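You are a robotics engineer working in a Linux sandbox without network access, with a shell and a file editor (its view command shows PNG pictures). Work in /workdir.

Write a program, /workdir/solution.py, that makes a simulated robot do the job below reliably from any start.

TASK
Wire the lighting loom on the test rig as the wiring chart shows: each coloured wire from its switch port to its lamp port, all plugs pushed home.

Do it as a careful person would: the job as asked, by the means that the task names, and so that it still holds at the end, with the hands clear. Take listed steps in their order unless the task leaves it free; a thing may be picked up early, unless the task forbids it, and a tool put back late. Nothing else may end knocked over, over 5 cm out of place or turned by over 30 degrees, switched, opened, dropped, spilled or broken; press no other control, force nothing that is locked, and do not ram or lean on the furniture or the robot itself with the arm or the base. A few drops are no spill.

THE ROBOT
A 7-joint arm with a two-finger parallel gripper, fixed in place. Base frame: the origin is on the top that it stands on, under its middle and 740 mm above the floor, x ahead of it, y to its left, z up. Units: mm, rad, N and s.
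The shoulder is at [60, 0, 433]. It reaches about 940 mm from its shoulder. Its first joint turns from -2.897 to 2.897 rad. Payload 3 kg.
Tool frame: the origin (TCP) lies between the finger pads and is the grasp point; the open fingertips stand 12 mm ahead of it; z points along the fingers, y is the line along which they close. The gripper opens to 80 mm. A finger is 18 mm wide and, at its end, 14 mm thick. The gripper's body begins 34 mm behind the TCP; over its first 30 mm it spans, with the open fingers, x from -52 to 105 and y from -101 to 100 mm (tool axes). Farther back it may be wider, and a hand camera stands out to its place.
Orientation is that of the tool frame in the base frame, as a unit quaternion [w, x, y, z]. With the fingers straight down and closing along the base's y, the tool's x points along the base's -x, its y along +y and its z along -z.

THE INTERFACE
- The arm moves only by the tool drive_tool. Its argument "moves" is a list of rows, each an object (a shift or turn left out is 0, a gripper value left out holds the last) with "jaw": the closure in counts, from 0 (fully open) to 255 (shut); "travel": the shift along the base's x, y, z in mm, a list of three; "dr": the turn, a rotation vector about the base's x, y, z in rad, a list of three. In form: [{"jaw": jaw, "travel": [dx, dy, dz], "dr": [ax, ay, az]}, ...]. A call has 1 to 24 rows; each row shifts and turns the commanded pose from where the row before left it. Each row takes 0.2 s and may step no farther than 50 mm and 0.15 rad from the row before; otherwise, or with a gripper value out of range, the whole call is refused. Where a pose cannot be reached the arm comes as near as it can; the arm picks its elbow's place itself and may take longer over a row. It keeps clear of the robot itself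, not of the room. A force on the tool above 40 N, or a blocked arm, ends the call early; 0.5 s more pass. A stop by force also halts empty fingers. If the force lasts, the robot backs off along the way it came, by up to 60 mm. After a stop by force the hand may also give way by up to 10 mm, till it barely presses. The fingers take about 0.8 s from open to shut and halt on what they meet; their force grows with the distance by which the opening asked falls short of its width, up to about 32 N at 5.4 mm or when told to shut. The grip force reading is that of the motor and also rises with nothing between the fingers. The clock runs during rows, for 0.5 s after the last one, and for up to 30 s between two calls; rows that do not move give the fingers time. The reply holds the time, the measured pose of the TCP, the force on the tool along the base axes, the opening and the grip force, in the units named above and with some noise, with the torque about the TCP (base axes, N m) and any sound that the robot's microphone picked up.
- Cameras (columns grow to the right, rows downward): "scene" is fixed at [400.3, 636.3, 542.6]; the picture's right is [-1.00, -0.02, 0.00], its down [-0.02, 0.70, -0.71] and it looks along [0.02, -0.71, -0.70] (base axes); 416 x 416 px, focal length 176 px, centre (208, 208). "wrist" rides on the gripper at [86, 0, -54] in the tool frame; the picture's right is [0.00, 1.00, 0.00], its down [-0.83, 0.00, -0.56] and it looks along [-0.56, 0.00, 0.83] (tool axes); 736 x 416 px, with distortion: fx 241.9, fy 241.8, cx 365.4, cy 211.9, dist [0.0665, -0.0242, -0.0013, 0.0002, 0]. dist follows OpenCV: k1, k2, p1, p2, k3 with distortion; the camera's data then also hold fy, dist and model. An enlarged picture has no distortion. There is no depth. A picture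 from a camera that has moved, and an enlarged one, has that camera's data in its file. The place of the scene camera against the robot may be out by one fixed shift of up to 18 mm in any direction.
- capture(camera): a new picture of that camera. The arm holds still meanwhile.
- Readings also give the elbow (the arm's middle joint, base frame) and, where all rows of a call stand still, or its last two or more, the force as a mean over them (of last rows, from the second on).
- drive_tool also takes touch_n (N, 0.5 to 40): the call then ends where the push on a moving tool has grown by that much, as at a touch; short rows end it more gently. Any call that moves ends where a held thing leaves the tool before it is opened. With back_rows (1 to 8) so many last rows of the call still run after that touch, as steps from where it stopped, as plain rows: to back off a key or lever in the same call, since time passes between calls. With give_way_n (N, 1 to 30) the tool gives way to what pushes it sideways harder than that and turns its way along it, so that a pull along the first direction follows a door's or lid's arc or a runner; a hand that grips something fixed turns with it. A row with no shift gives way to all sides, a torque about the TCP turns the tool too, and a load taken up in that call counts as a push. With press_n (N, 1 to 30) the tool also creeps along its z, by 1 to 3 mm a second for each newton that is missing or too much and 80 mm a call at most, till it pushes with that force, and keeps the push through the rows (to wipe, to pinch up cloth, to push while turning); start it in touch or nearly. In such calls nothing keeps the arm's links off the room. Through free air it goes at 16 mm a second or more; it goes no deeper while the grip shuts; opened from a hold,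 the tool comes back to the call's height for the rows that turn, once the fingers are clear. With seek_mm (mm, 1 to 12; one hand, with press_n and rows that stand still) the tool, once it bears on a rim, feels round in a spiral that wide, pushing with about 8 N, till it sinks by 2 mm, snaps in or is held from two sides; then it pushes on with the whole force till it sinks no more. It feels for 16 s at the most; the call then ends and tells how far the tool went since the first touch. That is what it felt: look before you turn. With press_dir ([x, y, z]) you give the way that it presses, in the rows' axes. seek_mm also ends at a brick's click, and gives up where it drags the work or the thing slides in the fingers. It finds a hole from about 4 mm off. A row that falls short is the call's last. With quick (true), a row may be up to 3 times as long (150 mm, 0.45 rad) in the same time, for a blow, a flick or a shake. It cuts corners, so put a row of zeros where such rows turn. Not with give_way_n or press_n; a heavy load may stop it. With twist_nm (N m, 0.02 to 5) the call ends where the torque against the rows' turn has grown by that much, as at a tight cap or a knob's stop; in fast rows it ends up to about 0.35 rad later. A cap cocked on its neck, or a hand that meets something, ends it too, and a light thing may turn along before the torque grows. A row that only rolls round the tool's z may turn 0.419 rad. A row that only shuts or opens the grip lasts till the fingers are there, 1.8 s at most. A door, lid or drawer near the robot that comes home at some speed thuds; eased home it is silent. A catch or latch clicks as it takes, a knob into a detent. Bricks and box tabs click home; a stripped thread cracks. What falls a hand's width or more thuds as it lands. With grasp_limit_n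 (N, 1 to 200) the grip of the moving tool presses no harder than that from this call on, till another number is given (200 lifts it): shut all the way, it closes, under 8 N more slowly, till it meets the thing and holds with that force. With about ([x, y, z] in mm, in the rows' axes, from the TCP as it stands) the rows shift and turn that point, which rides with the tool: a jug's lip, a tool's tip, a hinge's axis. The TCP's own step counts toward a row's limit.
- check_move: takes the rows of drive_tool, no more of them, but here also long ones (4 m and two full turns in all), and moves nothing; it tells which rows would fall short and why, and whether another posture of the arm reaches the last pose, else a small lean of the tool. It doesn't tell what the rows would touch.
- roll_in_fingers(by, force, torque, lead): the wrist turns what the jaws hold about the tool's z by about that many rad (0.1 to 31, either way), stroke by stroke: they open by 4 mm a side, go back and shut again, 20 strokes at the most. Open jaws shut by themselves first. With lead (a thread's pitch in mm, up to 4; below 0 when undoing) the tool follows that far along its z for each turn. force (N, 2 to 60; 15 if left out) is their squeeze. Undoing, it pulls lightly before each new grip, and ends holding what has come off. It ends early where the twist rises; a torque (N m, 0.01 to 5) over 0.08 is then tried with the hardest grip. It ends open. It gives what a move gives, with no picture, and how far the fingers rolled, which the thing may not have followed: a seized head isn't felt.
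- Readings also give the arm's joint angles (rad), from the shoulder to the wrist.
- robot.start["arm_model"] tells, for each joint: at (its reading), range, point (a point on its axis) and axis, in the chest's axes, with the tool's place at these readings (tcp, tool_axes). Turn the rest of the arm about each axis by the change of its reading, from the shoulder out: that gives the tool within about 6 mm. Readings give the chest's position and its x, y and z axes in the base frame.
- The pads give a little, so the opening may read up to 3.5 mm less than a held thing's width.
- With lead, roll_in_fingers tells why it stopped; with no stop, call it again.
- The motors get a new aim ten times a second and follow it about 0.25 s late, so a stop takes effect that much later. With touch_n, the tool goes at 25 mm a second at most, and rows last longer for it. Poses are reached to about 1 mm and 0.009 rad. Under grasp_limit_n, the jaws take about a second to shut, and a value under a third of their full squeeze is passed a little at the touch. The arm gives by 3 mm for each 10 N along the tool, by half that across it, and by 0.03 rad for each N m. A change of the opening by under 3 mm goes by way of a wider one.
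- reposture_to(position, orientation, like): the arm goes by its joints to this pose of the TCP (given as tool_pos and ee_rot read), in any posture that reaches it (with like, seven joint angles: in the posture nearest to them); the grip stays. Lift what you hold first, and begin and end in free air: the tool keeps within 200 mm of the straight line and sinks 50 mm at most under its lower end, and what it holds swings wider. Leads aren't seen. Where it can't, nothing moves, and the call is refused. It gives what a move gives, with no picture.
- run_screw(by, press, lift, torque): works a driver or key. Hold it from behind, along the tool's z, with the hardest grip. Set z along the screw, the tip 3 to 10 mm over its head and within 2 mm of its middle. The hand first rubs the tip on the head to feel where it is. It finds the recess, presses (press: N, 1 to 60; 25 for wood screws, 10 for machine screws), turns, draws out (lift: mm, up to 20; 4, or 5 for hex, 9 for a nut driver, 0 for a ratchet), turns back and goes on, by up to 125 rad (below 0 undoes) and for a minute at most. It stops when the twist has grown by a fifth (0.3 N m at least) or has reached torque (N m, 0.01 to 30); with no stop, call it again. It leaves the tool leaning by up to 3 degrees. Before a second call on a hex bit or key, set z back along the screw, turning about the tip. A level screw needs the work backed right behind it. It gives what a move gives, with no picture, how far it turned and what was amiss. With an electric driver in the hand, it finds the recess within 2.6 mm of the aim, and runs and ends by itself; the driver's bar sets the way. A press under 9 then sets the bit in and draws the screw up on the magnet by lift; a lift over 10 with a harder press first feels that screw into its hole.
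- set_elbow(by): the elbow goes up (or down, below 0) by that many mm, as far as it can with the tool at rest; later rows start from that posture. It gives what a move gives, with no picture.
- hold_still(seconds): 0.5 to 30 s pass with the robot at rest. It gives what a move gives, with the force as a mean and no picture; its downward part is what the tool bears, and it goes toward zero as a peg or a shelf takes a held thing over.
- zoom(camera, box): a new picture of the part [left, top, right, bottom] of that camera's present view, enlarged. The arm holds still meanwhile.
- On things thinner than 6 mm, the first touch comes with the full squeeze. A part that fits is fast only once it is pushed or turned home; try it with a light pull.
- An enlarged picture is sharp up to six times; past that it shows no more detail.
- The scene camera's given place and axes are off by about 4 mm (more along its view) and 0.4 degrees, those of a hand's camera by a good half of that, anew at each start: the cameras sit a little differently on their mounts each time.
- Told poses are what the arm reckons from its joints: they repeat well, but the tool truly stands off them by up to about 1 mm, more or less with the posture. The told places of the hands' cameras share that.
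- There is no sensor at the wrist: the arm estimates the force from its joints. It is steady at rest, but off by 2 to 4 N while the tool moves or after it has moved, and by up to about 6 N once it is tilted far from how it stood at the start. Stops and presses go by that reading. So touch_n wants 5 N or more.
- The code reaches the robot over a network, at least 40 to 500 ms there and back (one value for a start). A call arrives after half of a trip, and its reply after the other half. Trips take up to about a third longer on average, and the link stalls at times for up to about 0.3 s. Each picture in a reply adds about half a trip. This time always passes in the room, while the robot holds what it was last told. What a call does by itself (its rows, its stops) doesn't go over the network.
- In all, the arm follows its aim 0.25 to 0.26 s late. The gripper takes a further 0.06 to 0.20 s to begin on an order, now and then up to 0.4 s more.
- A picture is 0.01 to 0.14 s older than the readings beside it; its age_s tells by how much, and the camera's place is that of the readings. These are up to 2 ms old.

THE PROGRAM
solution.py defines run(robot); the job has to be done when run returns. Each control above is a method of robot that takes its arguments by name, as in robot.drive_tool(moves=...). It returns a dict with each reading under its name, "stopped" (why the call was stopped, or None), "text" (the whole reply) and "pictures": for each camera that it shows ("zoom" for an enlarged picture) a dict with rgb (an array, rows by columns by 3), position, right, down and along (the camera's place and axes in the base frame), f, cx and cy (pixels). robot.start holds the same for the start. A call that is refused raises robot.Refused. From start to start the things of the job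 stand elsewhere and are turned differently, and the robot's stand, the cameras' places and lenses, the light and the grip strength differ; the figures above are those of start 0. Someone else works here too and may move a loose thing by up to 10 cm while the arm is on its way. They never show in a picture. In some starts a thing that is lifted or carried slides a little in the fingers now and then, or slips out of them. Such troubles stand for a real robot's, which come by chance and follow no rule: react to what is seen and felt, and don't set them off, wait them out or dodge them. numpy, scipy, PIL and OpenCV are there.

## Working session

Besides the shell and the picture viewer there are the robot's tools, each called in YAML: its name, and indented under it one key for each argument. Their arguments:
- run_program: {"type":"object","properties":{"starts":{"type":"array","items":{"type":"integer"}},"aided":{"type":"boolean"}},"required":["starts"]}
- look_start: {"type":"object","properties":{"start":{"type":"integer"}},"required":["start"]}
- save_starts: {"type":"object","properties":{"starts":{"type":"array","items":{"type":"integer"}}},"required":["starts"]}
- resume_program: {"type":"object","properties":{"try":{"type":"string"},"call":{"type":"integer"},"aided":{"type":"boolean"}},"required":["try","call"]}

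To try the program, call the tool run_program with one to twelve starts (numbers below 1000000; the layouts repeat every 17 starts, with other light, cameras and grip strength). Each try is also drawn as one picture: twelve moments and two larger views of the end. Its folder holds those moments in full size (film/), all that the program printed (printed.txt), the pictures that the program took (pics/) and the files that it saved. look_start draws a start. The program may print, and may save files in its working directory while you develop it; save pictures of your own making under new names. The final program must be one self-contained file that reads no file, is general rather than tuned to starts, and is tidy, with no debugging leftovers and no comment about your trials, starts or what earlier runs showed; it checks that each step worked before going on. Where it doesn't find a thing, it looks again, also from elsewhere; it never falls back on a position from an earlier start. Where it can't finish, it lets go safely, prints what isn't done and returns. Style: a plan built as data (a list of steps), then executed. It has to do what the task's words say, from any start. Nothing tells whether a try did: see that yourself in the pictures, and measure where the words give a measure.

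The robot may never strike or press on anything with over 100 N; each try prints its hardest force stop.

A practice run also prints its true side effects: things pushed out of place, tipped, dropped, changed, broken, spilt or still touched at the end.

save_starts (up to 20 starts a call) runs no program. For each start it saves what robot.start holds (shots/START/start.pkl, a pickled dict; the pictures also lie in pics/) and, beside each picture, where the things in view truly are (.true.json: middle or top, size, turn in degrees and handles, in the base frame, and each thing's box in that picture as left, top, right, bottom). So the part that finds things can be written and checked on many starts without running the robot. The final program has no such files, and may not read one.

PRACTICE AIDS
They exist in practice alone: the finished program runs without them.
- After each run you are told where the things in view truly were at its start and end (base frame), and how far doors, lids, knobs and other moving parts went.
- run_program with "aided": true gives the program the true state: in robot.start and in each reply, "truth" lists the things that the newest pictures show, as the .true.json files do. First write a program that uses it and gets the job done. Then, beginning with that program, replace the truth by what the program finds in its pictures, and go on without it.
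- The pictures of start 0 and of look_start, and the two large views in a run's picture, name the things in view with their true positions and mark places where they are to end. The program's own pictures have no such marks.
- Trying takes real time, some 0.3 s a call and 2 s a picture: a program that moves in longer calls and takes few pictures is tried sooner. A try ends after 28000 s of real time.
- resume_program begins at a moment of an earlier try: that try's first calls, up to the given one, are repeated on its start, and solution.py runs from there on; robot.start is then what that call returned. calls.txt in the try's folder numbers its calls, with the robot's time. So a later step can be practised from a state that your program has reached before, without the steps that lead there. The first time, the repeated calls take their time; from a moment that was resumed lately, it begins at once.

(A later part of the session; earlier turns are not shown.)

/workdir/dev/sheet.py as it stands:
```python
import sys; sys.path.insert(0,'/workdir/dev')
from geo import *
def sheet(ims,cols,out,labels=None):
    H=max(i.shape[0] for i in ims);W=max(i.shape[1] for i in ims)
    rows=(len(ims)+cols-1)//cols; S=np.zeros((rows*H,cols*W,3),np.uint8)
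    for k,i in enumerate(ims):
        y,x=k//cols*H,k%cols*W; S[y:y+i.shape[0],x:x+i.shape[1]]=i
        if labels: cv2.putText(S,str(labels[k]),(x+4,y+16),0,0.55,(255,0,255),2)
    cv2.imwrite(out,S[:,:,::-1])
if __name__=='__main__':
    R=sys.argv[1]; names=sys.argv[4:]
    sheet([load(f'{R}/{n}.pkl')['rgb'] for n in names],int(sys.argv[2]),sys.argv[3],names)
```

View /tmp/a.png

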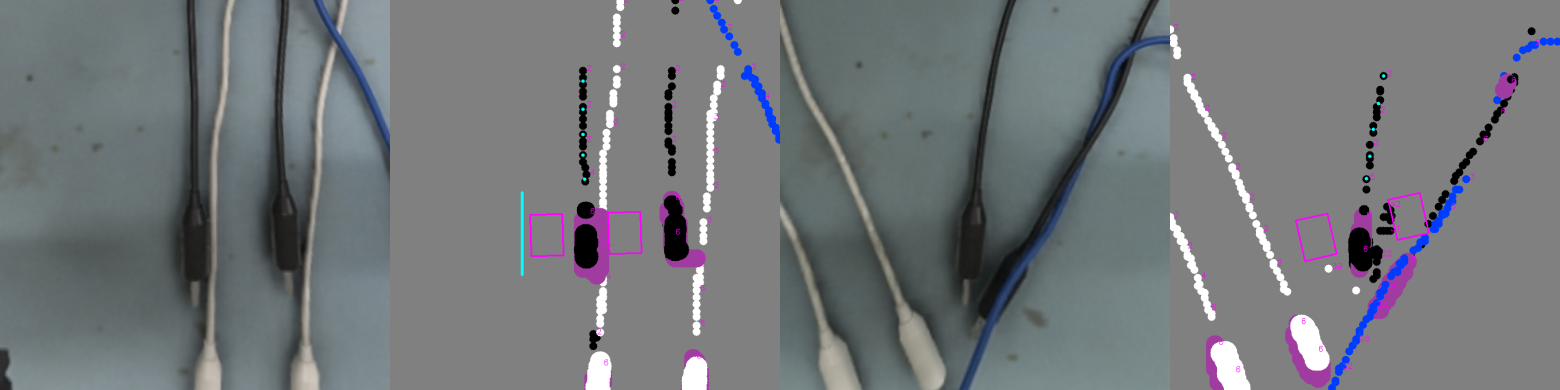

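run_program:
  starts: [18,19,20,21,24,25,27,29,30,32,22,28]
  aided: true

```text
start 18: the program ran to its end; ended at 1260 s after 781 calls; force stops 0; side effects: none; picture: runs/018_start18/film.png
truly, at the start (base frame, mm): blue wire middle [519.0, 564.0, 4.0]; blue bullet plug middle [651.0, 536.0, 6.0], turned -109.0 degrees; blue bullet plug middle [636.0, 498.0, 6.0], turned -112.0 degrees; black wire middle [480.0, 532.0, 3.0]; black bullet plug middle [586.0, 454.0, 6.0], turned -132.0 degrees; black bullet plug middle [561.0, 423.0, 6.0], turned -135.0 degrees; white wire middle [539.0, 496.0, 2.0]; white bullet plug middle [641.0, 410.0, 6.0], turned -136.0 degrees; white bullet plug middle [611.0, 380.0, 6.0], turned -138.0 degrees; yellow wire middle [367.0, 383.0, 3.0]; yellow bullet plug middle [489.0, 329.0, 6.0], turned -119.0 degrees; yellow bullet plug middle [468.0, 294.0, 6.0], turned -126.0 degrees; green wire middle [327.0, 333.0, 3.0]; green bullet plug middle [429.0, 250.0, 6.0], turned -131.0 degrees; green bullet plug middle [404.0, 221.0, 6.0], turned -139.0 degrees; red wire middle [262.0, 215.0, 2.0]
truly, at the end (base frame, mm): blue wire middle [602.0, 469.0, 18.0]; blue bullet plug middle [757.0, 452.0, 40.0], turned -135.0 degrees; blue bullet plug middle [616.0, 310.0, 40.0], turned -135.0 degrees; black wire middle [571.0, 446.0, 16.0]; black bullet plug middle [701.0, 395.0, 40.0], turned -134.0 degrees; black bullet plug middle [645.0, 338.0, 40.0], turned -135.0 degrees; white wire middle [562.0, 420.0, 19.0]; white bullet plug middle [729.0, 423.0, 40.0], turned -135.0 degrees; white bullet plug middle [560.0, 253.0, 40.0], turned -135.0 degrees; yellow wire middle [410.0, 248.0, 18.0]; yellow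 bullet plug middle [588.0, 282.0, 40.0], turned -135.0 degrees; yellow bullet plug middle [422.0, 116.0, 40.0], turned -135.0 degrees; green wire middle [378.0, 197.0, 27.0]; green bullet plug middle [531.0, 225.0, 40.0], turned -135.0 degrees; green bullet plug middle [344.0, 38.0, 40.0], turned -135.0 degrees; red wire middle [359.0, 214.0, 15.0]
All seven wires are plugged in as the chart shows.

start 19: the program ran to its end; ended at 1401 s after 923 calls; force stops 0; side effects: none; picture: runs/018_start19/film.png
truly, at the start (base frame, mm): blue wire middle [591.0, 563.0, 2.0]; blue bullet plug middle [719.0, 520.0, 6.0], turned -118.0 degrees; blue bullet plug middle [699.0, 483.0, 6.0], turned -118.0 degrees; black wire middle [515.0, 460.0, 2.0]; black bullet plug middle [647.0, 430.0, 6.0], turned -112.0 degrees; black bullet plug middle [630.0, 391.0, 6.0], turned -111.0 degrees; white wire middle [460.0, 396.0, 4.0]; white bullet plug middle [590.0, 359.0, 6.0], turned -113.0 degrees; white bullet plug middle [572.0, 320.0, 6.0], turned -113.0 degrees; yellow wire middle [410.0, 425.0, 4.0]; yellow bullet plug middle [509.0, 322.0, 6.0], turned -139.0 degrees; yellow bullet plug middle [463.0, 311.0, 6.0], turned -142.0 degrees; green wire middle [395.0, 349.0, 3.0]; green bullet plug middle [460.0, 238.0, 6.0], turned -163.0 degrees; green bullet plug middle [426.0, 213.0, 6.0], turned -160.0 degrees; red wire middle [290.0, 280.0, 2.0]
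truly, at the end (base frame, mm): blue wire middle [606.0, 473.0, 22.0]; blue bullet plug middle [757.0, 452.0, 40.0], turned -135.0 degrees; blue bullet plug middle [616.0, 310.0, 40.0], turned -135.0 degrees; black wire middle [581.0, 458.0, 15.0]; black bullet plug middle [701.0, 395.0, 40.0], turned -135.0 degrees; black bullet plug middle [645.0, 338.0, 40.0], turned -135.0 degrees; white wire middle [546.0, 374.0, 33.0]; white bullet plug middle [729.0, 423.0, 40.0], turned -135.0 degrees; white bullet plug middle [448.0, 221.0, 7.0], turned 178.0 degrees; yellow wire middle [470.0, 274.0, 40.0]; yellow bullet plug middle [422.0, 116.0, 40.0], turned -135.0 degrees; yellow bullet plug middle [588.0, 282.0, 40.0], turned -135.0 degrees; green wire middle [433.0, 546.0, 3.0]; green bullet plug middle [433.0, 457.0, 7.0], turned -141.0 degrees; green bullet plug middle [502.0, 419.0, 6.0], turned -138.0 degrees; red wire middle [351.0, 218.0, 16.0]
Not done: white to SWITCH 4, green to SWITCH 5.

start 20: the program ran to its end; ended at 834 s after 525 calls; force stops 0; side effects: none; picture: runs/018_start20/film.png
truly, at the start (base frame, mm): blue wire middle [757.0, -128.0, 2.0]; blue bullet plug middle [832.0, -240.0, 6.0], turned -155.0 degrees; blue bullet plug middle [794.0, -258.0, 6.0], turned -155.0 degrees; black wire middle [671.0, -154.0, 3.0]; black bullet plug middle [724.0, -276.0, 6.0], turned -165.0 degrees; black bullet plug middle [685.0, -289.0, 6.0], turned -172.0 degrees; white wire middle [629.0, -133.0, 3.0]; white bullet plug middle [639.0, -266.0, 6.0], turned -176.0 degrees; white bullet plug middle [598.0, -264.0, 6.0], turned 178.0 degrees; yellow wire middle [487.0, -132.0, 2.0]; yellow bullet plug middle [508.0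, -249.0, 6.0], turned -155.0 degrees; yellow bullet plug middle [470.0, -267.0, 6.0], turned -155.0 degrees; green wire middle [441.0, -109.0, 5.0]; green bullet plug middle [422.0, -219.0, 7.0], turned 8.0 degrees; green bullet plug middle [383.0, -241.0, 6.0], turned -29.0 degrees; red wire middle [472.0, -25.0, 2.0]
truly, at the end (base frame, mm): blue wire middle [707.0, -195.0, 19.0]; blue bullet plug middle [805.0, -316.0, 40.0], turned 180.0 degrees; blue bullet plug middle [605.0, -317.0, 40.0], turned 180.0 degrees; black wire middle [689.0, -199.0, 16.0]; black bullet plug middle [725.0, -316.0, 40.0], turned -180.0 degrees; black bullet plug middle [645.0, -316.0, 40.0], turned 180.0 degrees; white wire middle [641.0, -210.0, 21.0]; white bullet plug middle [765.0, -316.0, 40.0], turned -180.0 degrees; white bullet plug middle [525.0, -316.0, 40.0], turned 180.0 degrees; yellow wire middle [449.0, -200.0, 19.0]; yellow bullet plug middle [565.0, -316.0, 40.0], turned -180.0 degrees; yellow bullet plug middle [330.0, -316.0, 40.0], turned -180.0 degrees; green wire middle [360.0, -240.0, 23.0]; green bullet plug middle [485.0, -316.0, 40.0], turned 0.0 degrees; green bullet plug middle [220.0, -316.0, 40.0], turned -1.0 degrees; red wire middle [378.0, -193.0, 16.0]
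All seven wires are plugged in as the chart shows.

start 21: the program ran to its end; ended at 748 s after 530 calls; force stops 0; side effects: none; picture: runs/018_start21/film.png
truly, at the start (base frame, mm): blue wire middle [416.0, 486.0, 0.0]; blue bullet plug middle [541.0, 429.0, 6.0], turned -130.0 degrees; blue bullet plug middle [508.0, 396.0, 6.0], turned -110.0 degrees; black wire middle [645.0, 475.0, 2.0]; black bullet plug middle [685.0, 346.0, 6.0], turned -172.0 degrees; black bullet plug middle [644.0, 340.0, 6.0], turned -172.0 degrees; white wire middle [505.0, 384.0, 2.0]; white bullet plug middle [609.0, 297.0, 6.0], turned -141.0 degrees; white bullet plug middle [576.0, 271.0, 6.0], turned -139.0 degrees; yellow wire middle [398.0, 258.0, 2.0]; yellow bullet plug middle [523.0, 208.0, 6.0], turned -121.0 degrees; yellow bullet plug middle [502.0, 172.0, 6.0], turned -121.0 degrees; green wire middle [314.0, 302.0, 3.0]; green bullet plug middle [411.0, 209.0, 6.0], turned -143.0 degrees; green bullet plug middle [377.0, 183.0, 6.0], turned -142.0 degrees; red wire middle [319.0, 212.0, 2.0]
truly, at the end (base frame, mm): blue wire middle [600.0, 396.0, 20.0]; blue bullet plug middle [758.0, 381.0, 40.0], turned -135.0 degrees; blue bullet plug middle [616.0, 239.0, 40.0], turned -135.0 degrees; black wire middle [597.0, 400.0, 16.0]; black bullet plug middle [701.0, 324.0, 40.0], turned -135.0 degrees; black bullet plug middle [645.0, 268.0, 40.0], turned -136.0 degrees; white wire middle [571.0, 354.0, 20.0]; white bullet plug middle [729.0, 352.0, 40.0], turned -135.0 degrees; white bullet plug middle [560.0, 183.0, 40.0], turned -135.0 degrees; yellow wire middle [422.0, 209.0, 18.0]; yellow bullet plug middle [588.0, 211.0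, 40.0], turned -135.0 degrees; yellow bullet plug middle [422.0, 45.0, 40.0], turned -135.0 degrees; green wire middle [360.0, 139.0, 20.0]; green bullet plug middle [531.0, 154.0, 40.0], turned -135.0 degrees; green bullet plug middle [344.0, -33.0, 40.0], turned -135.0 degrees; red wire middle [350.0, 148.0, 16.0]
All seven wires are plugged in as the chart shows.

start 24: the program ran to its end; ended at 885 s after 526 calls; force stops 0; side effects: none; picture: runs/018_start24/film.png
truly, at the start (base frame, mm): blue wire middle [546.0, 438.0, 2.0]; blue bullet plug middle [653.0, 356.0, 6.0], turned -136.0 degrees; blue bullet plug middle [623.0, 327.0, 6.0], turned -136.0 degrees; black wire middle [468.0, 362.0, 2.0]; black bullet plug middle [564.0, 273.0, 6.0], turned -153.0 degrees; black bullet plug middle [530.0, 239.0, 6.0], turned -141.0 degrees; white wire middle [605.0, 304.0, 3.0]; white bullet plug middle [645.0, 179.0, 6.0], turned -168.0 degrees; white bullet plug middle [603.0, 171.0, 6.0], turned -168.0 degrees; yellow wire middle [512.0, 252.0, 2.0]; yellow bullet plug middle [572.0, 130.0, 6.0], turned -163.0 degrees; yellow bullet plug middle [531.0, 121.0, 6.0], turned -160.0 degrees; green wire middle [411.0, 193.0, 3.0]; green bullet plug middle [497.0, 86.0, 6.0], turned -147.0 degrees; green bullet plug middle [482.0, 87.0, 6.0], turned -145.0 degrees; red wire middle [391.0, 135.0, 3.0]
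truly, at the end (base frame, mm): blue wire middle [642.0, 294.0, 18.0]; blue bullet plug middle [793.0, 275.0, 40.0], turned -135.0 degrees; blue bullet plug middle [652.0, 133.0, 40.0], turned -136.0 degrees; black wire middle [600.0, 261.0, 20.0]; black bullet plug middle [737.0, 218.0, 40.0], turned -136.0 degrees; black bullet plug middle [680.0, 161.0, 40.0], turned -135.0 degrees; white wire middle [608.0, 254.0, 20.0]; white bullet plug middle [765.0, 246.0, 40.0], turned -135.0 degrees; white bullet plug middle [595.0, 77.0, 40.0], turned -136.0 degrees; yellow wire middle [451.0, 98.0, 18.0]; yellow bullet plug middle [623.0, 105.0, 40.0], turned -135.0 degrees; yellow bullet plug middle [457.0, -61.0, 40.0], turned -135.0 degrees; green wire middle [409.0, 23.0, 23.0]; green bullet plug middle [379.0, -139.0, 40.0], turned -135.0 degrees; green bullet plug middle [567.0, 48.0, 40.0], turned -135.0 degrees; red wire middle [388.0, 36.0, 17.0]
All seven wires are plugged in as the chart shows.

start 25: the program ran to its end; ended at 978 s after 668 calls; force stops 0; side effects: none; picture: runs/018_start25/film.png
truly, at the start (base frame, mm): blue wire middle [694.0, 461.0, 2.0]; blue bullet plug middle [757.0, 342.0, 6.0], turned -161.0 degrees; blue bullet plug middle [717.0, 328.0, 6.0], turned -161.0 degrees; black wire middle [541.0, 377.0, 3.0]; black bullet plug middle [658.0, 310.0, 6.0], turned -130.0 degrees; black bullet plug middle [632.0, 277.0, 6.0], turned -131.0 degrees; white wire middle [608.0, 330.0, 3.0]; white bullet plug middle [695.0, 229.0, 6.0], turned -145.0 degrees; white bullet plug middle [660.0, 205.0, 6.0], turned -145.0 degrees; yellow wire middle [433.0, 180.0, 3.0]; yellow bullet plug middle [571.0,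 164.0, 6.0], turned -102.0 degrees; yellow bullet plug middle [550.0, 128.0, 6.0], turned -107.0 degrees; green wire middle [346.0, 148.0, 4.0]; green bullet plug middle [459.0, 120.0, 6.0], turned -123.0 degrees; green bullet plug middle [478.0, 86.0, 6.0], turned -113.0 degrees; red wire middle [358.0, 102.0, 2.0]
truly, at the end (base frame, mm): blue wire middle [673.0, 327.0, 20.0]; blue bullet plug middle [828.0, 310.0, 40.0], turned -135.0 degrees; blue bullet plug middle [687.0, 168.0, 40.0], turned -135.0 degrees; black wire middle [635.0, 280.0, 18.0]; black bullet plug middle [772.0, 254.0, 40.0], turned -136.0 degrees; black bullet plug middle [715.0, 197.0, 40.0], turned -135.0 degrees; white wire middle [634.0, 280.0, 19.0]; white bullet plug middle [800.0, 282.0, 40.0], turned -134.0 degrees; white bullet plug middle [630.0, 112.0, 40.0], turned -136.0 degrees; yellow wire middle [494.0, 140.0, 17.0]; yellow bullet plug middle [659.0, 140.0, 40.0], turned -135.0 degrees; yellow bullet plug middle [493.0, -26.0, 40.0], turned -135.0 degrees; green wire middle [443.0, 71.0, 22.0]; green bullet plug middle [602.0, 84.0, 40.0], turned -135.0 degrees; green bullet plug middle [415.0, -104.0, 40.0], turned -135.0 degrees; red wire middle [426.0, 83.0, 16.0]
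All seven wires are plugged in as the chart shows.

start 27: the program ran to its end; ended at 856 s after 516 calls; force stops 0; side effects: none; picture: runs/018_start27/film.png
truly, at the start (base frame, mm): blue wire middle [588.0, 413.0, 3.0]; blue bullet plug middle [709.0, 351.0, 6.0], turned -127.0 degrees; blue bullet plug middle [683.0, 319.0, 6.0], turned -127.0 degrees; black wire middle [662.0, 377.0, 2.0]; black bullet plug middle [721.0, 256.0, 6.0], turned -162.0 degrees; black bullet plug middle [681.0, 243.0, 6.0], turned -162.0 degrees; white wire middle [453.0, 284.0, 2.0]; white bullet plug middle [568.0, 213.0, 6.0], turned -131.0 degrees; white bullet plug middle [540.0, 181.0, 6.0], turned -131.0 degrees; yellow wire middle [446.0, 180.0, 2.0]; yellow bullet plug middle [565.0, 117.0, 6.0], turned -127.0 degrees; yellow bullet plug middle [539.0, 83.0, 6.0], turned -127.0 degrees; green wire middle [368.0, 133.0, 2.0]; green bullet plug middle [488.0, 73.0, 6.0], turned -125.0 degrees; green bullet plug middle [465.0, 39.0, 6.0], turned -129.0 degrees; red wire middle [314.0, 127.0, 3.0]
truly, at the end (base frame, mm): blue wire middle [639.0, 292.0, 19.0]; blue bullet plug middle [793.0, 275.0, 40.0], turned -135.0 degrees; blue bullet plug middle [652.0, 133.0, 40.0], turned -135.0 degrees; black wire middle [633.0, 293.0, 15.0]; black bullet plug middle [737.0, 218.0, 40.0], turned -135.0 degrees; black bullet plug middle [680.0, 161.0, 40.0], turned -135.0 degrees; white wire middle [597.0, 243.0, 21.0]; white bullet plug middle [765.0, 246.0, 40.0], turned -135.0 degrees; white bullet plug middle [595.0, 77.0, 40.0], turned -135.0 degrees; yellow wire middle [446.0, 87.0, 18.0]; yellow bullet plug middle [623.0, 105.0,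 40.0], turned -135.0 degrees; yellow bullet plug middle [457.0, -61.0, 40.0], turned -135.0 degrees; green wire middle [407.0, 38.0, 21.0]; green bullet plug middle [567.0, 48.0, 40.0], turned -135.0 degrees; green bullet plug middle [379.0, -139.0, 40.0], turned -135.0 degrees; red wire middle [396.0, 55.0, 17.0]
All seven wires are plugged in as the chart shows.

start 29: the program ran to its end; ended at 865 s after 661 calls; force stops 0; side effects: none; picture: runs/018_start29/film.png
truly, at the start (base frame, mm): blue wire middle [761.0, -54.0, 3.0]; blue bullet plug middle [845.0, -158.0, 6.0], turned -151.0 degrees; blue bullet plug middle [809.0, -182.0, 6.0], turned -151.0 degrees; black wire middle [718.0, 36.0, 2.0]; black bullet plug middle [733.0, -96.0, 6.0], turned 174.0 degrees; black bullet plug middle [690.0, -97.0, 6.0], turned 178.0 degrees; white wire middle [582.0, -34.0, 3.0]; white bullet plug middle [653.0, -150.0, 6.0], turned -156.0 degrees; white bullet plug middle [617.0, -162.0, 6.0], turned -161.0 degrees; yellow wire middle [537.0, -1.0, 3.0]; yellow bullet plug middle [544.0, -132.0, 6.0], turned -179.0 degrees; yellow bullet plug middle [519.0, -135.0, 6.0], turned 178.0 degrees; green wire middle [476.0, 10.0, 2.0]; green bullet plug middle [473.0, -125.0, 6.0], turned 170.0 degrees; green bullet plug middle [432.0, -117.0, 6.0], turned 170.0 degrees; red wire middle [395.0, -48.0, 2.0]
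truly, at the end (base frame, mm): blue wire middle [749.0, -95.0, 20.0]; blue bullet plug middle [855.0, -216.0, 40.0], turned -180.0 degrees; blue bullet plug middle [655.0, -217.0, 40.0], turned 180.0 degrees; black wire middle [723.0, -88.0, 16.0]; black bullet plug middle [775.0, -216.0, 40.0], turned 180.0 degrees; black bullet plug middle [695.0, -216.0, 40.0], turned -180.0 degrees; white wire middle [687.0, -100.0, 20.0]; white bullet plug middle [815.0, -216.0, 40.0], turned -179.0 degrees; white bullet plug middle [575.0, -216.0, 40.0], turned 179.0 degrees; yellow wire middle [486.0, -106.0, 18.0]; yellow bullet plug middle [615.0, -216.0, 40.0], turned -180.0 degrees; yellow bullet plug middle [380.0, -216.0, 40.0], turned -180.0 degrees; green wire middle [419.0, -117.0, 21.0]; green bullet plug middle [535.0, -216.0, 40.0], turned -180.0 degrees; green bullet plug middle [270.0, -216.0, 40.0], turned 180.0 degrees; red wire middle [422.0, -91.0, 16.0]
All seven wires are plugged in as the chart shows.

start 30: the program ran to its end; ended at 737 s after 425 calls; force stops 0; side effects: none; picture: runs/018_start30/film.png
truly, at the start (base frame, mm): blue wire middle [588.0, 447.0, 3.0]; blue bullet plug middle [674.0, 339.0, 6.0], turned -151.0 degrees; blue bullet plug middle [634.0, 325.0, 6.0], turned -146.0 degrees; black wire middle [635.0, 350.0, 2.0]; black bullet plug middle [720.0, 246.0, 6.0], turned -148.0 degrees; black bullet plug middle [683.0, 225.0, 6.0], turned -148.0 degrees; white wire middle [487.0, 314.0, 2.0]; white bullet plug middle [561.0, 202.0, 6.0], turned -155.0 degrees; white bullet plug middle [523.0, 184.0, 6.0], turned -155.0 degrees; yellow wire middle [495.0, 235.0, 3.0]; yellow bullet plug middle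 [577.0, 129.0, 6.0], turned -152.0 degrees; yellow bullet plug middle [539.0, 108.0, 6.0], turned -152.0 degrees; green wire middle [367.0, 121.0, 3.0]; green bullet plug middle [492.0, 76.0, 6.0], turned -123.0 degrees; green bullet plug middle [474.0, 38.0, 6.0], turned -121.0 degrees; red wire middle [363.0, 91.0, 3.0]
truly, at the end (base frame, mm): blue wire middle [638.0, 292.0, 20.0]; blue bullet plug middle [793.0, 275.0, 40.0], turned -135.0 degrees; blue bullet plug middle [652.0, 133.0, 40.0], turned -135.0 degrees; black wire middle [619.0, 284.0, 16.0]; black bullet plug middle [737.0, 218.0, 40.0], turned -135.0 degrees; black bullet plug middle [680.0, 161.0, 40.0], turned -135.0 degrees; white wire middle [597.0, 244.0, 20.0]; white bullet plug middle [765.0, 246.0, 40.0], turned -135.0 degrees; white bullet plug middle [595.0, 77.0, 40.0], turned -135.0 degrees; yellow wire middle [447.0, 89.0, 19.0]; yellow bullet plug middle [623.0, 105.0, 40.0], turned -135.0 degrees; yellow bullet plug middle [457.0, -61.0, 40.0], turned -135.0 degrees; green wire middle [408.0, 39.0, 20.0]; green bullet plug middle [566.0, 49.0, 40.0], turned -135.0 degrees; green bullet plug middle [379.0, -139.0, 40.0], turned -136.0 degrees; red wire middle [400.0, 56.0, 15.0]
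All seven wires are plugged in as the chart shows.

start 32: the program ran to its end; ended at 1302 s after 921 calls; force stops 0; side effects: none; picture: runs/018_start32/film.png
truly, at the start (base frame, mm): blue wire middle [504.0, 372.0, 4.0]; blue bullet plug middle [637.0, 366.0, 6.0], turned -107.0 degrees; blue bullet plug middle [631.0, 324.0, 6.0], turned -98.0 degrees; black wire middle [666.0, 392.0, 2.0]; black bullet plug middle [727.0, 272.0, 6.0], turned -162.0 degrees; black bullet plug middle [687.0, 259.0, 6.0], turned -162.0 degrees; white wire middle [511.0, 310.0, 3.0]; white bullet plug middle [578.0, 193.0, 6.0], turned -159.0 degrees; white bullet plug middle [538.0, 178.0, 6.0], turned -159.0 degrees; yellow wire middle [436.0, 151.0, 2.0]; yellow bullet plug middle [566.0, 116.0, 6.0], turned -114.0 degrees; yellow bullet plug middle [549.0, 78.0, 6.0], turned -114.0 degrees; green wire middle [309.0, 132.0, 2.0]; green bullet plug middle [440.0, 99.0, 6.0], turned -113.0 degrees; green bullet plug middle [423.0, 61.0, 6.0], turned -113.0 degrees; red wire middle [300.0, 16.0, 2.0]
truly, at the end (base frame, mm): blue wire middle [636.0, 259.0, 32.0]; blue bullet plug middle [652.0, 133.0, 40.0], turned -135.0 degrees; blue bullet plug middle [793.0, 274.0, 40.0], turned -134.0 degrees; black wire middle [530.0, 524.0, -21.0]; black bullet plug middle [620.0, 447.0, 7.0], turned -5.0 degrees; black bullet plug middle [614.0, 424.0, 6.0], turned 15.0 degrees; white wire middle [612.0, 241.0, 26.0]; white bullet plug middle [765.0, 246.0, 40.0], turned -135.0 degrees; white bullet plug middle [595.0, 77.0, 40.0], turned -135.0 degrees; yellow wire middle [459.0, 104.0, 16.0]; yellow bullet plug middle [623.0, 105.0, 40.0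], turned -135.0 degrees; yellow bullet plug middle [457.0, -61.0, 40.0], turned -135.0 degrees; green wire middle [396.0, 35.0, 18.0]; green bullet plug middle [567.0, 48.0, 40.0], turned -135.0 degrees; green bullet plug middle [379.0, -139.0, 40.0], turned -135.0 degrees; red wire middle [394.0, 49.0, 14.0]
truly, parts that move: brown mailer right inner wall turns from 90 (shut) to 0 (open) degrees: 0 at the start, 0 to 0 on the way, 0 at the end
Not done: black to SWITCH 1, black to HEADLAMP: EARTH.

start 22: the program ran to its end; ended at 670 s after 486 calls; force stops 0; side effects: none; picture: runs/018_start22/film.png
truly, at the start (base frame, mm): blue wire middle [814.0, 27.0, 2.0]; blue bullet plug middle [858.0, -101.0, 6.0], turned -170.0 degrees; blue bullet plug middle [816.0, -108.0, 6.0], turned -170.0 degrees; black wire middle [749.0, 86.0, 3.0]; black bullet plug middle [746.0, -55.0, 6.0], turned 173.0 degrees; black bullet plug middle [720.0, -36.0, 6.0], turned 180.0 degrees; white wire middle [682.0, 8.0, 2.0]; white bullet plug middle [674.0, -123.0, 6.0], turned 173.0 degrees; white bullet plug middle [631.0, -119.0, 6.0], turned 166.0 degrees; yellow wire middle [547.0, 66.0, 2.0]; yellow bullet plug middle [580.0, -67.0, 6.0], turned -167.0 degrees; yellow bullet plug middle [538.0, -65.0, 6.0], turned -177.0 degrees; green wire middle [454.0, 0.0, 3.0]; green bullet plug middle [481.0, -129.0, 6.0], turned -170.0 degrees; green bullet plug middle [439.0, -136.0, 6.0], turned -170.0 degrees; red wire middle [476.0, 112.0, 2.0]
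truly, at the end (base frame, mm): blue wire middle [756.0, -44.0, 19.0]; blue bullet plug middle [855.0, -166.0, 40.0], turned -180.0 degrees; blue bullet plug middle [655.0, -166.0, 40.0], turned 180.0 degrees; black wire middle [714.0, -40.0, 15.0]; black bullet plug middle [775.0, -166.0, 40.0], turned 180.0 degrees; black bullet plug middle [695.0, -166.0, 40.0], turned 180.0 degrees; white wire middle [687.0, -58.0, 17.0]; white bullet plug middle [815.0, -166.0, 40.0], turned -180.0 degrees; white bullet plug middle [575.0, -166.0, 40.0], turned 180.0 degrees; yellow wire middle [498.0, -50.0, 19.0]; yellow bullet plug middle [615.0, -167.0, 40.0], turned -180.0 degrees; yellow bullet plug middle [380.0, -167.0, 40.0], turned 180.0 degrees; green wire middle [405.0, -56.0, 17.0]; green bullet plug middle [535.0, -166.0, 40.0], turned -180.0 degrees; green bullet plug middle [270.0, -166.0, 40.0], turned 180.0 degrees; red wire middle [416.0, -42.0, 18.0]
All seven wires are plugged in as the chart shows.

start 28: the program ran to its end; ended at 1184 s after 1162 calls; force stops 0; side effects: none; picture: runs/018_start28/film.png
truly, at the start (base frame, mm): blue wire middle [557.0, -531.0, 2.0]; blue bullet plug middle [471.0, -634.0, 6.0], turned 131.0 degrees; blue bullet plug middle [444.0, -603.0, 6.0], turned 131.0 degrees; black wire middle [482.0, -509.0, 2.0]; black bullet plug middle [379.0, -597.0, 6.0], turned 122.0 degrees; black bullet plug middle [357.0, -561.0, 6.0], turned 122.0 degrees; white wire middle [379.0, -380.0, 3.0]; white bullet plug middle [347.0, -511.0, 6.0], turned 161.0 degrees; white bullet plug middle [309.0, -495.0, 6.0], turned 156.0 degrees; yellow wire middle [320.0, -373.0, 2.0]; yellow bullet plug middle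 [251.0, -489.0, 6.0], turned 150.0 degrees; yellow bullet plug middle [220.0, -463.0, 6.0], turned 140.0 degrees; green wire middle [246.0, -244.0, 3.0]; green bullet plug middle [224.0, -380.0, 6.0], turned 163.0 degrees; red wire middle [217.0, -203.0, 3.0]; orange wire middle [173.0, -182.0, 4.0]
truly, at the end (base frame, mm): blue wire middle [433.0, -566.0, 20.0]; blue bullet plug middle [416.0, -722.0, 40.0], turned 135.0 degrees; blue bullet plug middle [275.0, -581.0, 40.0], turned 135.0 degrees; black wire middle [419.0, -541.0, 17.0]; black bullet plug middle [360.0, -665.0, 40.0], turned 135.0 degrees; black bullet plug middle [303.0, -609.0, 40.0], turned 135.0 degrees; white wire middle [395.0, -389.0, 2.0]; white bullet plug middle [347.0, -511.0, 6.0], turned 158.0 degrees; white bullet plug middle [310.0, -496.0, 6.0], turned 144.0 degrees; yellow wire middle [247.0, -386.0, 19.0]; yellow bullet plug middle [247.0, -552.0, 40.0], turned 135.0 degrees; yellow bullet plug middle [80.0, -386.0, 40.0], turned 135.0 degrees; green wire middle [244.0, -341.0, 5.0]; green bullet plug middle [168.0, -449.0, 6.0], turned 136.0 degrees; green bullet plug middle [148.0, -434.0, 6.0], turned 132.0 degrees; red wire middle [229.0, -308.0, 8.0]
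Not done: white to SWITCH 4, white to HEADLAMP: LOW, green to SWITCH 5, green to INDICATOR: LEFT, red to TAIL LAMP: STOP, orange to SWITCH 7, orange to INDICATOR: RIGHT.
```

```bash
cd /workdir; N=0 dev/lg.sh 18; N=70 dev/lg.sh 18 28
```

```text
##### 018_start18 red red ora ora yel yel whi whi bla bla blu blu blu gre gre gre gre gre gre gre gre gre gre gre gre gre gre gre gre | TROUBLE:15 LAID:8 STRAI:1 SHORT:1  pop:1
checks 12 overlap min 0.82 dx -1.2 2.6
##### 018_start19 ora ora whi whi bla bla blu blu gre gre red red yel yel yel yel yel yel yel yel yel gre gre gre gre gre | TROUBLE:13 LAID:11 SHAKE:1  pop:3 RESEAT:1
checks 27 overlap min -1.0 dx -2.6 8.5
[159] check SWITCH 4 -1.0 [8.5 -0. 6.9] [0.84, 0.85]
[159] check SWITCH 5 0.9 [-2.6 0.4 0.4] [0.25, 0.3]
##### 018_start20 bla bla whi whi whi blu blu yel yel gre gre gre red red ora ora | TROUBLE:2 LAID:4 SHAKE:1 STRAI:2
checks 14 overlap min 0.81 dx -0.9 3.5
##### 018_start21 yel yel whi whi red red gre gre blu blu bla bla ora ora ora | TROUBLE:1 LAID:5 STRAI:4
checks 14 overlap min 0.8 dx -1.0 3.1
##### 018_start22 gre gre whi whi blu blu bla bla yel yel red red ora ora | LAID:4
checks 14 overlap min 0.81 dx -0.9 2.8
##### 018_start24 ora ora red red yel yel whi whi blu blu blu bla bla gre gre gre gre | TROUBLE:3 LAID:3 STRAI:3
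checks 14 overlap min 0.81 dx -0.5 3.1
##### 018_start25 red red yel yel whi whi bla bla bla blu blu gre gre ora ora ora ora ora whi | TROUBLE:4 LAID:8 STRAI:2 SHORT:3  pop:1
checks 28 overlap min -1.0 dx -1.5 9.0
[138] check HEADLAMP: LOW -1.0 [9. -0.9 6.1] [0.83, 0.81]
##### 018_start27 bla bla blu blu yel yel gre gre red red whi whi ora ora ora | TROUBLE:1 LAID:5 STRAI:2 SHORT:1
checks 14 overlap min 0.81 dx -0.6 2.8
##### 018_start28 bla bla blu blu ora ora ora ora ora ora ora ora ora ora red red red red red red yel yel yel | TROUBLE:16 LAID:13 STRAI:1 SHORT:5
##### 018_start29 blu blu bla bla whi whi red red yel yel yel yel gre gre ora ora blu whi | TROUBLE:2 LAID:7 STRAI:1  pop:2
checks 28 overlap min -1.0 dx -1.3 12.8
[121] check SWITCH 2 -1.0 [12.8 -0. 2.7] [0.89, 0.88]
[121] check SWITCH 4 -1.0 [8.9 -0.1 7.1] [0.9, 0.91]
##### 018_start30 bla bla blu blu red red yel yel whi whi gre gre ora ora | LAID:1 STRAI:2
checks 14 overlap min 0.8 dx -2.2 3.7
[94] check SWITCH 5 0.9 [-2.2 -0.1 -0.2] [0.27, 0.25]
##### 018_start32 bla bla red red red yel yel whi whi blu blu ora ora gre gre bla bla bla bla bla bla bla bla bla bla | TROUBLE:11 LAID:12 STRAI:4  pop:2
checks 27 overlap min -1.0 dx -1.2 12.3
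[124] check SWITCH 1 0.18 [3.8 0.3 0.9] [0.92, 0.91]
[211] check HEADLAMP: EARTH -1.0 [12.3 -0.2 4.3] [0.86, 0.84]
##### 018_start28 bla bla blu blu ora ora ora ora ora ora ora ora ora ora red red red red red red yel yel yel | TROUBLE:16 LAID:13 STRAI:1 SHORT:5
[34] ===== orange INDICATOR: RIGHT 214.6 [-0.7 0.8 -0.4 2. -0. 0.3 1.3]
[37] inspect ora(-93,-342,4.6 h-20 p-0.00) ora(-81,-301,4.7 h-17 p0.01)
[37] grip upright cost 5.8 [-18. -0. 10.5] skew 0.15 lean -0.50 23.6 None refused 21
[38] shut 10.3 [-0.3 -0.3 -0.5] [0.6 0.5 1.7]
[38] LAID ora(-72,-264,10.1 h0 p0.00)
[41] inspect ora(-72,-265,4.6 h1 p0.02) ora(-80,-300,5.3 h-17 p0.02)
[41] grip leaning cost 10.6 [-21. 0. 9.8] lean 0.30 16.0 None
[41] SHORT [-100.4 -294. 26.6] [-100.8 -294.1 34.4] [-0.8 0.8 -0.4 2.9 0. -0.6 1.6]
[41] TROUBLE RIGHT the hand did not get where it was sent
[41] ===== orange INDICATOR: RIGHT 268.2 [-0.7 0.6 -0.5 3. 0.1 -0.5 1.5]
[44] inspect ora(-72,-265,4.2 h1 p0.03) ora(-80,-300,4.9 h-17 p0.02)
[44] grip shallow cost 14.0 [-18. -0. 10.8] lean 0.00 16.0 None refused 2
[45] shut 10.3 [-0.1 -0.2 0.3] [0.5 -0.1 1.6]
[45] LAID ora(-137,-288,20.5 h0 p0.00)
[48] inspect ora(-129,-295,4.3 h-25 p0.01) ora(-103,-260,4.7 h-9 p0.01)
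[48] grip upright cost 5.0 [-18. 0. 10.5] lean -0.50 20.0 None refused 13
[49] shut 10.3 [-0.1 -0.4 0.3] [0.8 0.6 2.3]
[49] LAID ora(-141,-292,20.3 h0 p0.00)
[52] inspect ora(-108,-260,4.7 h-13 p0.01) ora(-133,-286,4.6 h-24 p-0.00)
[52] grip shallow cost 8.6 [-18. 0. 10.8] skew 0.70 lean 0.00 36.8 [0. 0. 0.] refused 2
[53] shut 10.0 [-0.3 0.2 0.6] [-0.1 -1.6 0.8]
[53] LAID ora(-164,-277,20.5 h0 p0.00)
[56] inspect ora(-145,-294,4.6 h-20 p0.01) ora(-114,-253,4.9 h-5 p0.00)
[56] grip upright cost 5.2 [-18. -0. 7.7] skew 0.45 lean 0.00 30.8 None refused 30
[56] SHORT [-161.8 -287.8 24.5] [-161.7 -287.3 31.8] [-1.3 0.8 0.1 3. 0.1 -0.6 0.9]
[56] TROUBLE RIGHT the hand did not get where it was sent
[56] ===== orange INDICATOR: RIGHT 406.4 [-1.8 0.6 0.6 3. 0.7 -0.5 0.4]
[59] inspect ora(-145,-294,4.6 h-20 p0.01) ora(-115,-253,4.8 h-5 p0.01)
[59] grip shallow cost 6.2 [-18. -0. 10.8] skew 0.45 lean 0.00 30.8 None refused 28
[59] SHORT [-161.5 -287.8 24.5] [-162. -287.8 31.7] [-1.2 0.8 -0. 3. -0.1 -0.6 1. ]
[59] TROUBLE RIGHT the hand did not get where it was sent
[59] ===== orange INDICATOR: RIGHT 430.3 [-1.7 0.6 0.5 3. 0.7 -0.5 0.4]
[62] inspect ora(-114,-253,4.9 h-5 p0.01) ora(-144,-294,4.6 h-20 p0.02)
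[62] grip upright cost 5.2 [-18. -0. 7.7] skew 0.45 lean 0.00 30.8 None refused 41
[62] SHORT [-161.4 -288. 24.5] [-161.9 -286.6 30.7] [-1.3 0.8 0.1 3. 0.1 -0.6 0.9]
[62] TROUBLE RIGHT the hand did not get where it was sent
[62] ===== orange INDICATOR: RIGHT 458.7 [-1.8 0.6 0.6 3. 0.7 -0.5 0.3]
[65] inspect ora(-145,-294,4.6 h-20 p0.01) ora(-114,-253,4.7 h-5 p0.01)
[65] grip shallow cost 6.2 [-18. -0. 10.8] skew 0.45 lean 0.00 30.8 None refused 39
[65] SHORT [-161.6 -288. 24.5] [-161.3 -287.7 35.3] [-1.4 0.7 0.1 3. 0.1 -0.6 0.9]
[65] TROUBLE RIGHT the hand did not get where it was sent
[65] ===== orange SWITCH 7 486.4 [-1.7 0.6 0.6 3. 0.7 -0.5 0.4]
[68] inspect ora(-115,-253,4.9 h-5 p0.02) ora(-144,-294,4.7 h-20 p0.03)
[68] grip wire cost 15.9 [-85.3 -27.1 9.2] skew 0.79 lean 0.35 19.2 None refused 22
[69] shut 3.0 [-0.1 0.5 -0.1] [0.3 -0.8 2.3]
[69] LAID ora(-140,-296,21.0 h0 p0.00)
[72] inspect ora(-126,-251,4.9 h-12 p-0.01) ora(-164,-291,4.6 h-28 p-0.01)
[75] inspect ora(-126,-251,4.7 h-12 p0.01) ora(-164,-291,4.5 h-28 p0.01)
[75] grip leaning cost 13.1 [-21. -0. 9.8] skew 0.70 lean 0.30 36.8 None refused 3
[76] ! TOUCH10 None [-148.3 -245.4 18. ] [-0.4 -0.4 2.8]
[76] TROUBLE plug the orange wire into SWITCH 7 a finger came down on something
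[76] ===== orange SWITCH 7 559.7 [0.3 0.9 -0.8 2.8 2.4 0.4 -0.9]
[76] STRAIGHTEN [0.3 0.9 -0.8 2.8 2.4 0.4 -0.9]
[79] inspect ora(-126,-251,4.3 h-11 p0.02) ora(-164,-291,4.3 h-28 p0.02)
[79] grip wire cost 14.0 [-99.6 -22.4 9.2] skew 0.45 lean 0.35 12 None refused 3
[80] shut 3.0 [-0.4 -0.1 0.3] [0.8 -1.6 -0.8]
[80] LAID ora(-151,-261,23.2 h0 p0.00)
[83] inspect ora(-200,-241,8.5 h177 p0.02) ora(-187,-272,8.9 h-11 p-0.09)
[83] TROUBLE plug the orange wire into SWITCH 7 the plug is out of reach
[83] ===== orange SWITCH 7 616.1 [-0.5 0.8 0.1 2.8 1. -0.5 1.2]
[86] inspect ora(-199,-241,8.6 h176 p-0.00) ora(-188,-272,9.2 h-11 p-0.09)
[86] TROUBLE plug the orange wire into SWITCH 7 the plug is out of reach
[86] ===== orange SWITCH 7 636.9 [-0.5 0.8 0.1 2.8 1. -0.5 1.2]
[89] inspect ora(-200,-241,8.7 h176 p0.00) ora(-188,-272,9.3 h-11 p-0.10)
[89] TROUBLE plug the orange wire into SWITCH 7 the plug is out of reach
[89] ===== orange SWITCH 7 656.6 [-0.5 0.8 0.1 2.8 1. -0.5 1.2]
[92] inspect ora(-200,-241,8.6 h176 p0.01) ora(-188,-272,9.1 h-11 p-0.09)
[92] TROUBLE plug the orange wire into SWITCH 7 the plug is out of reach
[92] ===== red TAIL LAMP: STOP 675.8 [-0.5 0.8 0.1 2.8 1. -0.5 1.2]
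[95] inspect red(-82,-180,3.0 h11 p-0.15) red(-154,-191,8.8 h-173 p0.12)
```

View /workdir/runs/018_start28/film.png

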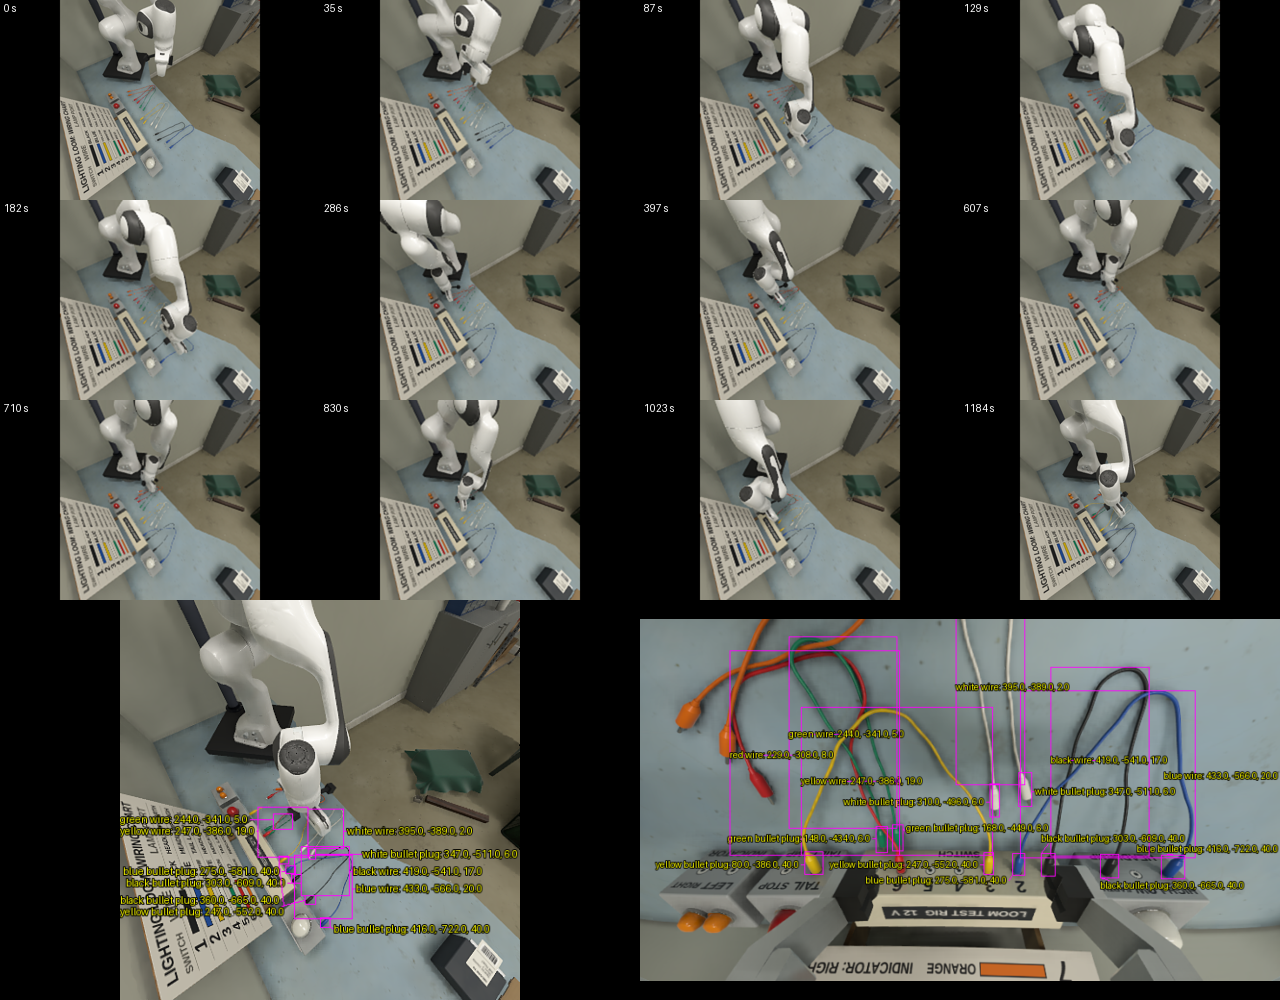

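```bash
cd /workdir; ls runs | tr '\n' ' '; cat dev/dbg.py; cat dev/lib.py dev/order.py; ls runs/018_start28 | head -20; du -sh runs
```

```text
002_start1 003_start0 004_start0 005_start0 005_start1 005_start2 005_start3 005_start4 005_start5 005_start6 005_start7 005_start8 006_start5 007_start0 007_start1 007_start10 007_start11 007_start12 007_start2 007_start3 007_start4 007_start6 007_start7 007_start8 007_start9 008_start13 008_start14 008_start15 008_start16 009_start0 009_start1 009_start11 009_start12 009_start4 009_start5 010_start0 010_start5 010_start7 011_start0 012_start0 012_start3 012_start5 012_start7 013_start0 013_start5 014_start1 014_start12 014_start2 014_start3 014_start4 014_start5 014_start7 014_start8 015_start12 015_start5 016_start1 016_start12 016_start4 016_start7 017_start4 018_start18 018_start19 018_start20 018_start21 018_start22 018_start24 018_start25 018_start27 018_start28 018_start29 018_start30 018_start32 

import pickle as _pk
np.set_printoptions(precision=1, suppress=True, linewidth=200)
_N = [0]
def log(*a):
    with open('log.txt', 'a') as f: print(f'[{_N[0]}]', *[round(float(x), 2) if isinstance(x, (float, np.floating)) else x for x in a], file=f)
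def show(p): return '%s(%.0f,%.0f,%.1f h%.0f p%.2f)' % (p.colour[:3], p.nose[0], p.nose[1], p.at(-15)[2], np.degrees(p.heading), p.pitch)
def keep(v, name):
    _N[0] += 1
    d = {k: (x.origin, x.axes) if isinstance(x, Frame) else x for k, x in vars(v).items()}
    d['rgb'] = cv2.imencode('.png', v.rgb.astype(np.uint8), [cv2.IMWRITE_PNG_COMPRESSION, 1])[1]
    _pk.dump(d, open('v%03d.pk' % _N[0], 'wb'))
def brief(s):
    import re
    s = re.sub(r'stopped in row (\d+): the force on the tool changed.*', r'TOUCH\1', str(s))
    return re.sub(r'stopped in row (\d+): the force on the tool passed its limit at (\d+).*', r'FORCE\1 \2N', s)
_print = print
def print(*a, **k):
    if k or not str(a[0]).startswith('Could not'): _print(*a, **k)
import glob,pickle,sys,json,os,time
def log(*a): print(*a)
def keep(*a): pass
for _f in sorted(glob.glob('/workdir/src/[a-y]_*.py')):
    exec(compile(open(_f).read(),_f,'exec'))
sys.path.insert(0,'/workdir/dev')
from sheet import sheet
np.set_printoptions(precision=2,suppress=True,linewidth=200)
PAL=dict(red=(255,0,0),orange=(255,140,0),yellow=(255,255,0),green=(0,200,0),blue=(0,60,255),black=(0,0,0),white=(255,255,255),heap=(160,60,160))
def paint(v):
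    m=colour_maps(v); im=np.full(v.rgb.shape,128.)
    for c in m: im+=m[c][...,None]*(np.array(PAL[c])-128.)
    return im.clip(0,255).astype(np.uint8)
def rundir(r): return r if '/' in r else glob.glob('/workdir/runs/%03d_start%s'%(int(r.split(':')[0]),r.split(':')[1]))[0]
def loadv(run,n):
    run=rundir(run); d=pickle.load(open(f'{run}/v{n:03d}.pk','rb')); v=View.__new__(View)
    for k,x in d.items(): setattr(v,k,Frame(*x) if k in('camera','tool','base') else x)
    v.rgb=cv2.imdecode(d['rgb'],1).astype(np.float32); v.maps=None; return v
def topview(v,mid,reach=85,s=4,z=5):
    sp=np.arange(-reach,reach,1/s); return sample(v.rgb,v.project(lattice(mid[0]+sp,mid[1]+sp,[z])[:,:,0])).astype(np.uint8).copy()
def drawbeads(B,mid,reach=85,s=4):
    im=np.full((2*reach*s,2*reach*s,3),128,np.uint8); done=[]
    for k in np.argsort(B.points[:,2]):
        p=B.points[k]; cv2.circle(im,(int((p[1]-mid[1]+reach)*s),int((p[0]-mid[0]+reach)*s)),int(B.radii[k]*s),PAL[B.colours[k]],-1)
    for p in B.points:
        if all(np.linalg.norm(p-q)>14 for q in done):
            done.append(p); cv2.putText(im,'%d'%round(p[2]),(int((p[1]-mid[1]+reach)*s)+6,int((p[0]-mid[0]+reach)*s)),0,.45,(255,0,255),1)
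    return im
def show(p): return '%s(%.0f,%.0f,%.1f h%.0f p%.2f)' % (p.colour[:3], p.nose[0], p.nose[1], p.at(-15)[2], np.degrees(p.heading), p.pitch)
from kin import *
A=pickle.load(open('allplugs.pk','rb'))
CH={'black':('SWITCH 1','HEADLAMP: EARTH'),'blue':('SWITCH 2','HEADLAMP: HIGH'),'yellow':('SWITCH 3','TAIL LAMP: TAIL'),'white':('SWITCH 4','HEADLAMP: LOW'),'green':('SWITCH 5','INDICATOR: LEFT'),'red':('SWITCH 6','TAIL LAMP: STOP'),'orange':('SWITCH 7','INDICATOR: RIGHT')}
class R: pass
def fitter(i):
    r=R(); r.start=pickle.load(open(f'/workdir/shots/{i%17}/start.pkl','rb')); f=Fitter(r); f.arm.rig=RIGS[i%17]; f.chart=CH; return f
if __name__=='__main__':
  for i in range(17):
    f=fitter(i)
    for p in A[i]: f.loose[p[0]].append(Plug(*p))
    print(i,' '.join('%s%d'%(s.arguments[0][:3],-max(p.nose[0] for p in f.loose[s.arguments[0]])) for s in wiring_plan(f)[:-1:2]))
calls.txt
film
film.png
log.txt
pics
printed.txt
solution.py
v001.pk
v002.pk
v003.pk
v004.pk
v005.pk
v006.pk
v007.pk
v008.pk
v009.pk
v010.pk
v011.pk
v012.pk
v013.pk
5.7G	runs
```

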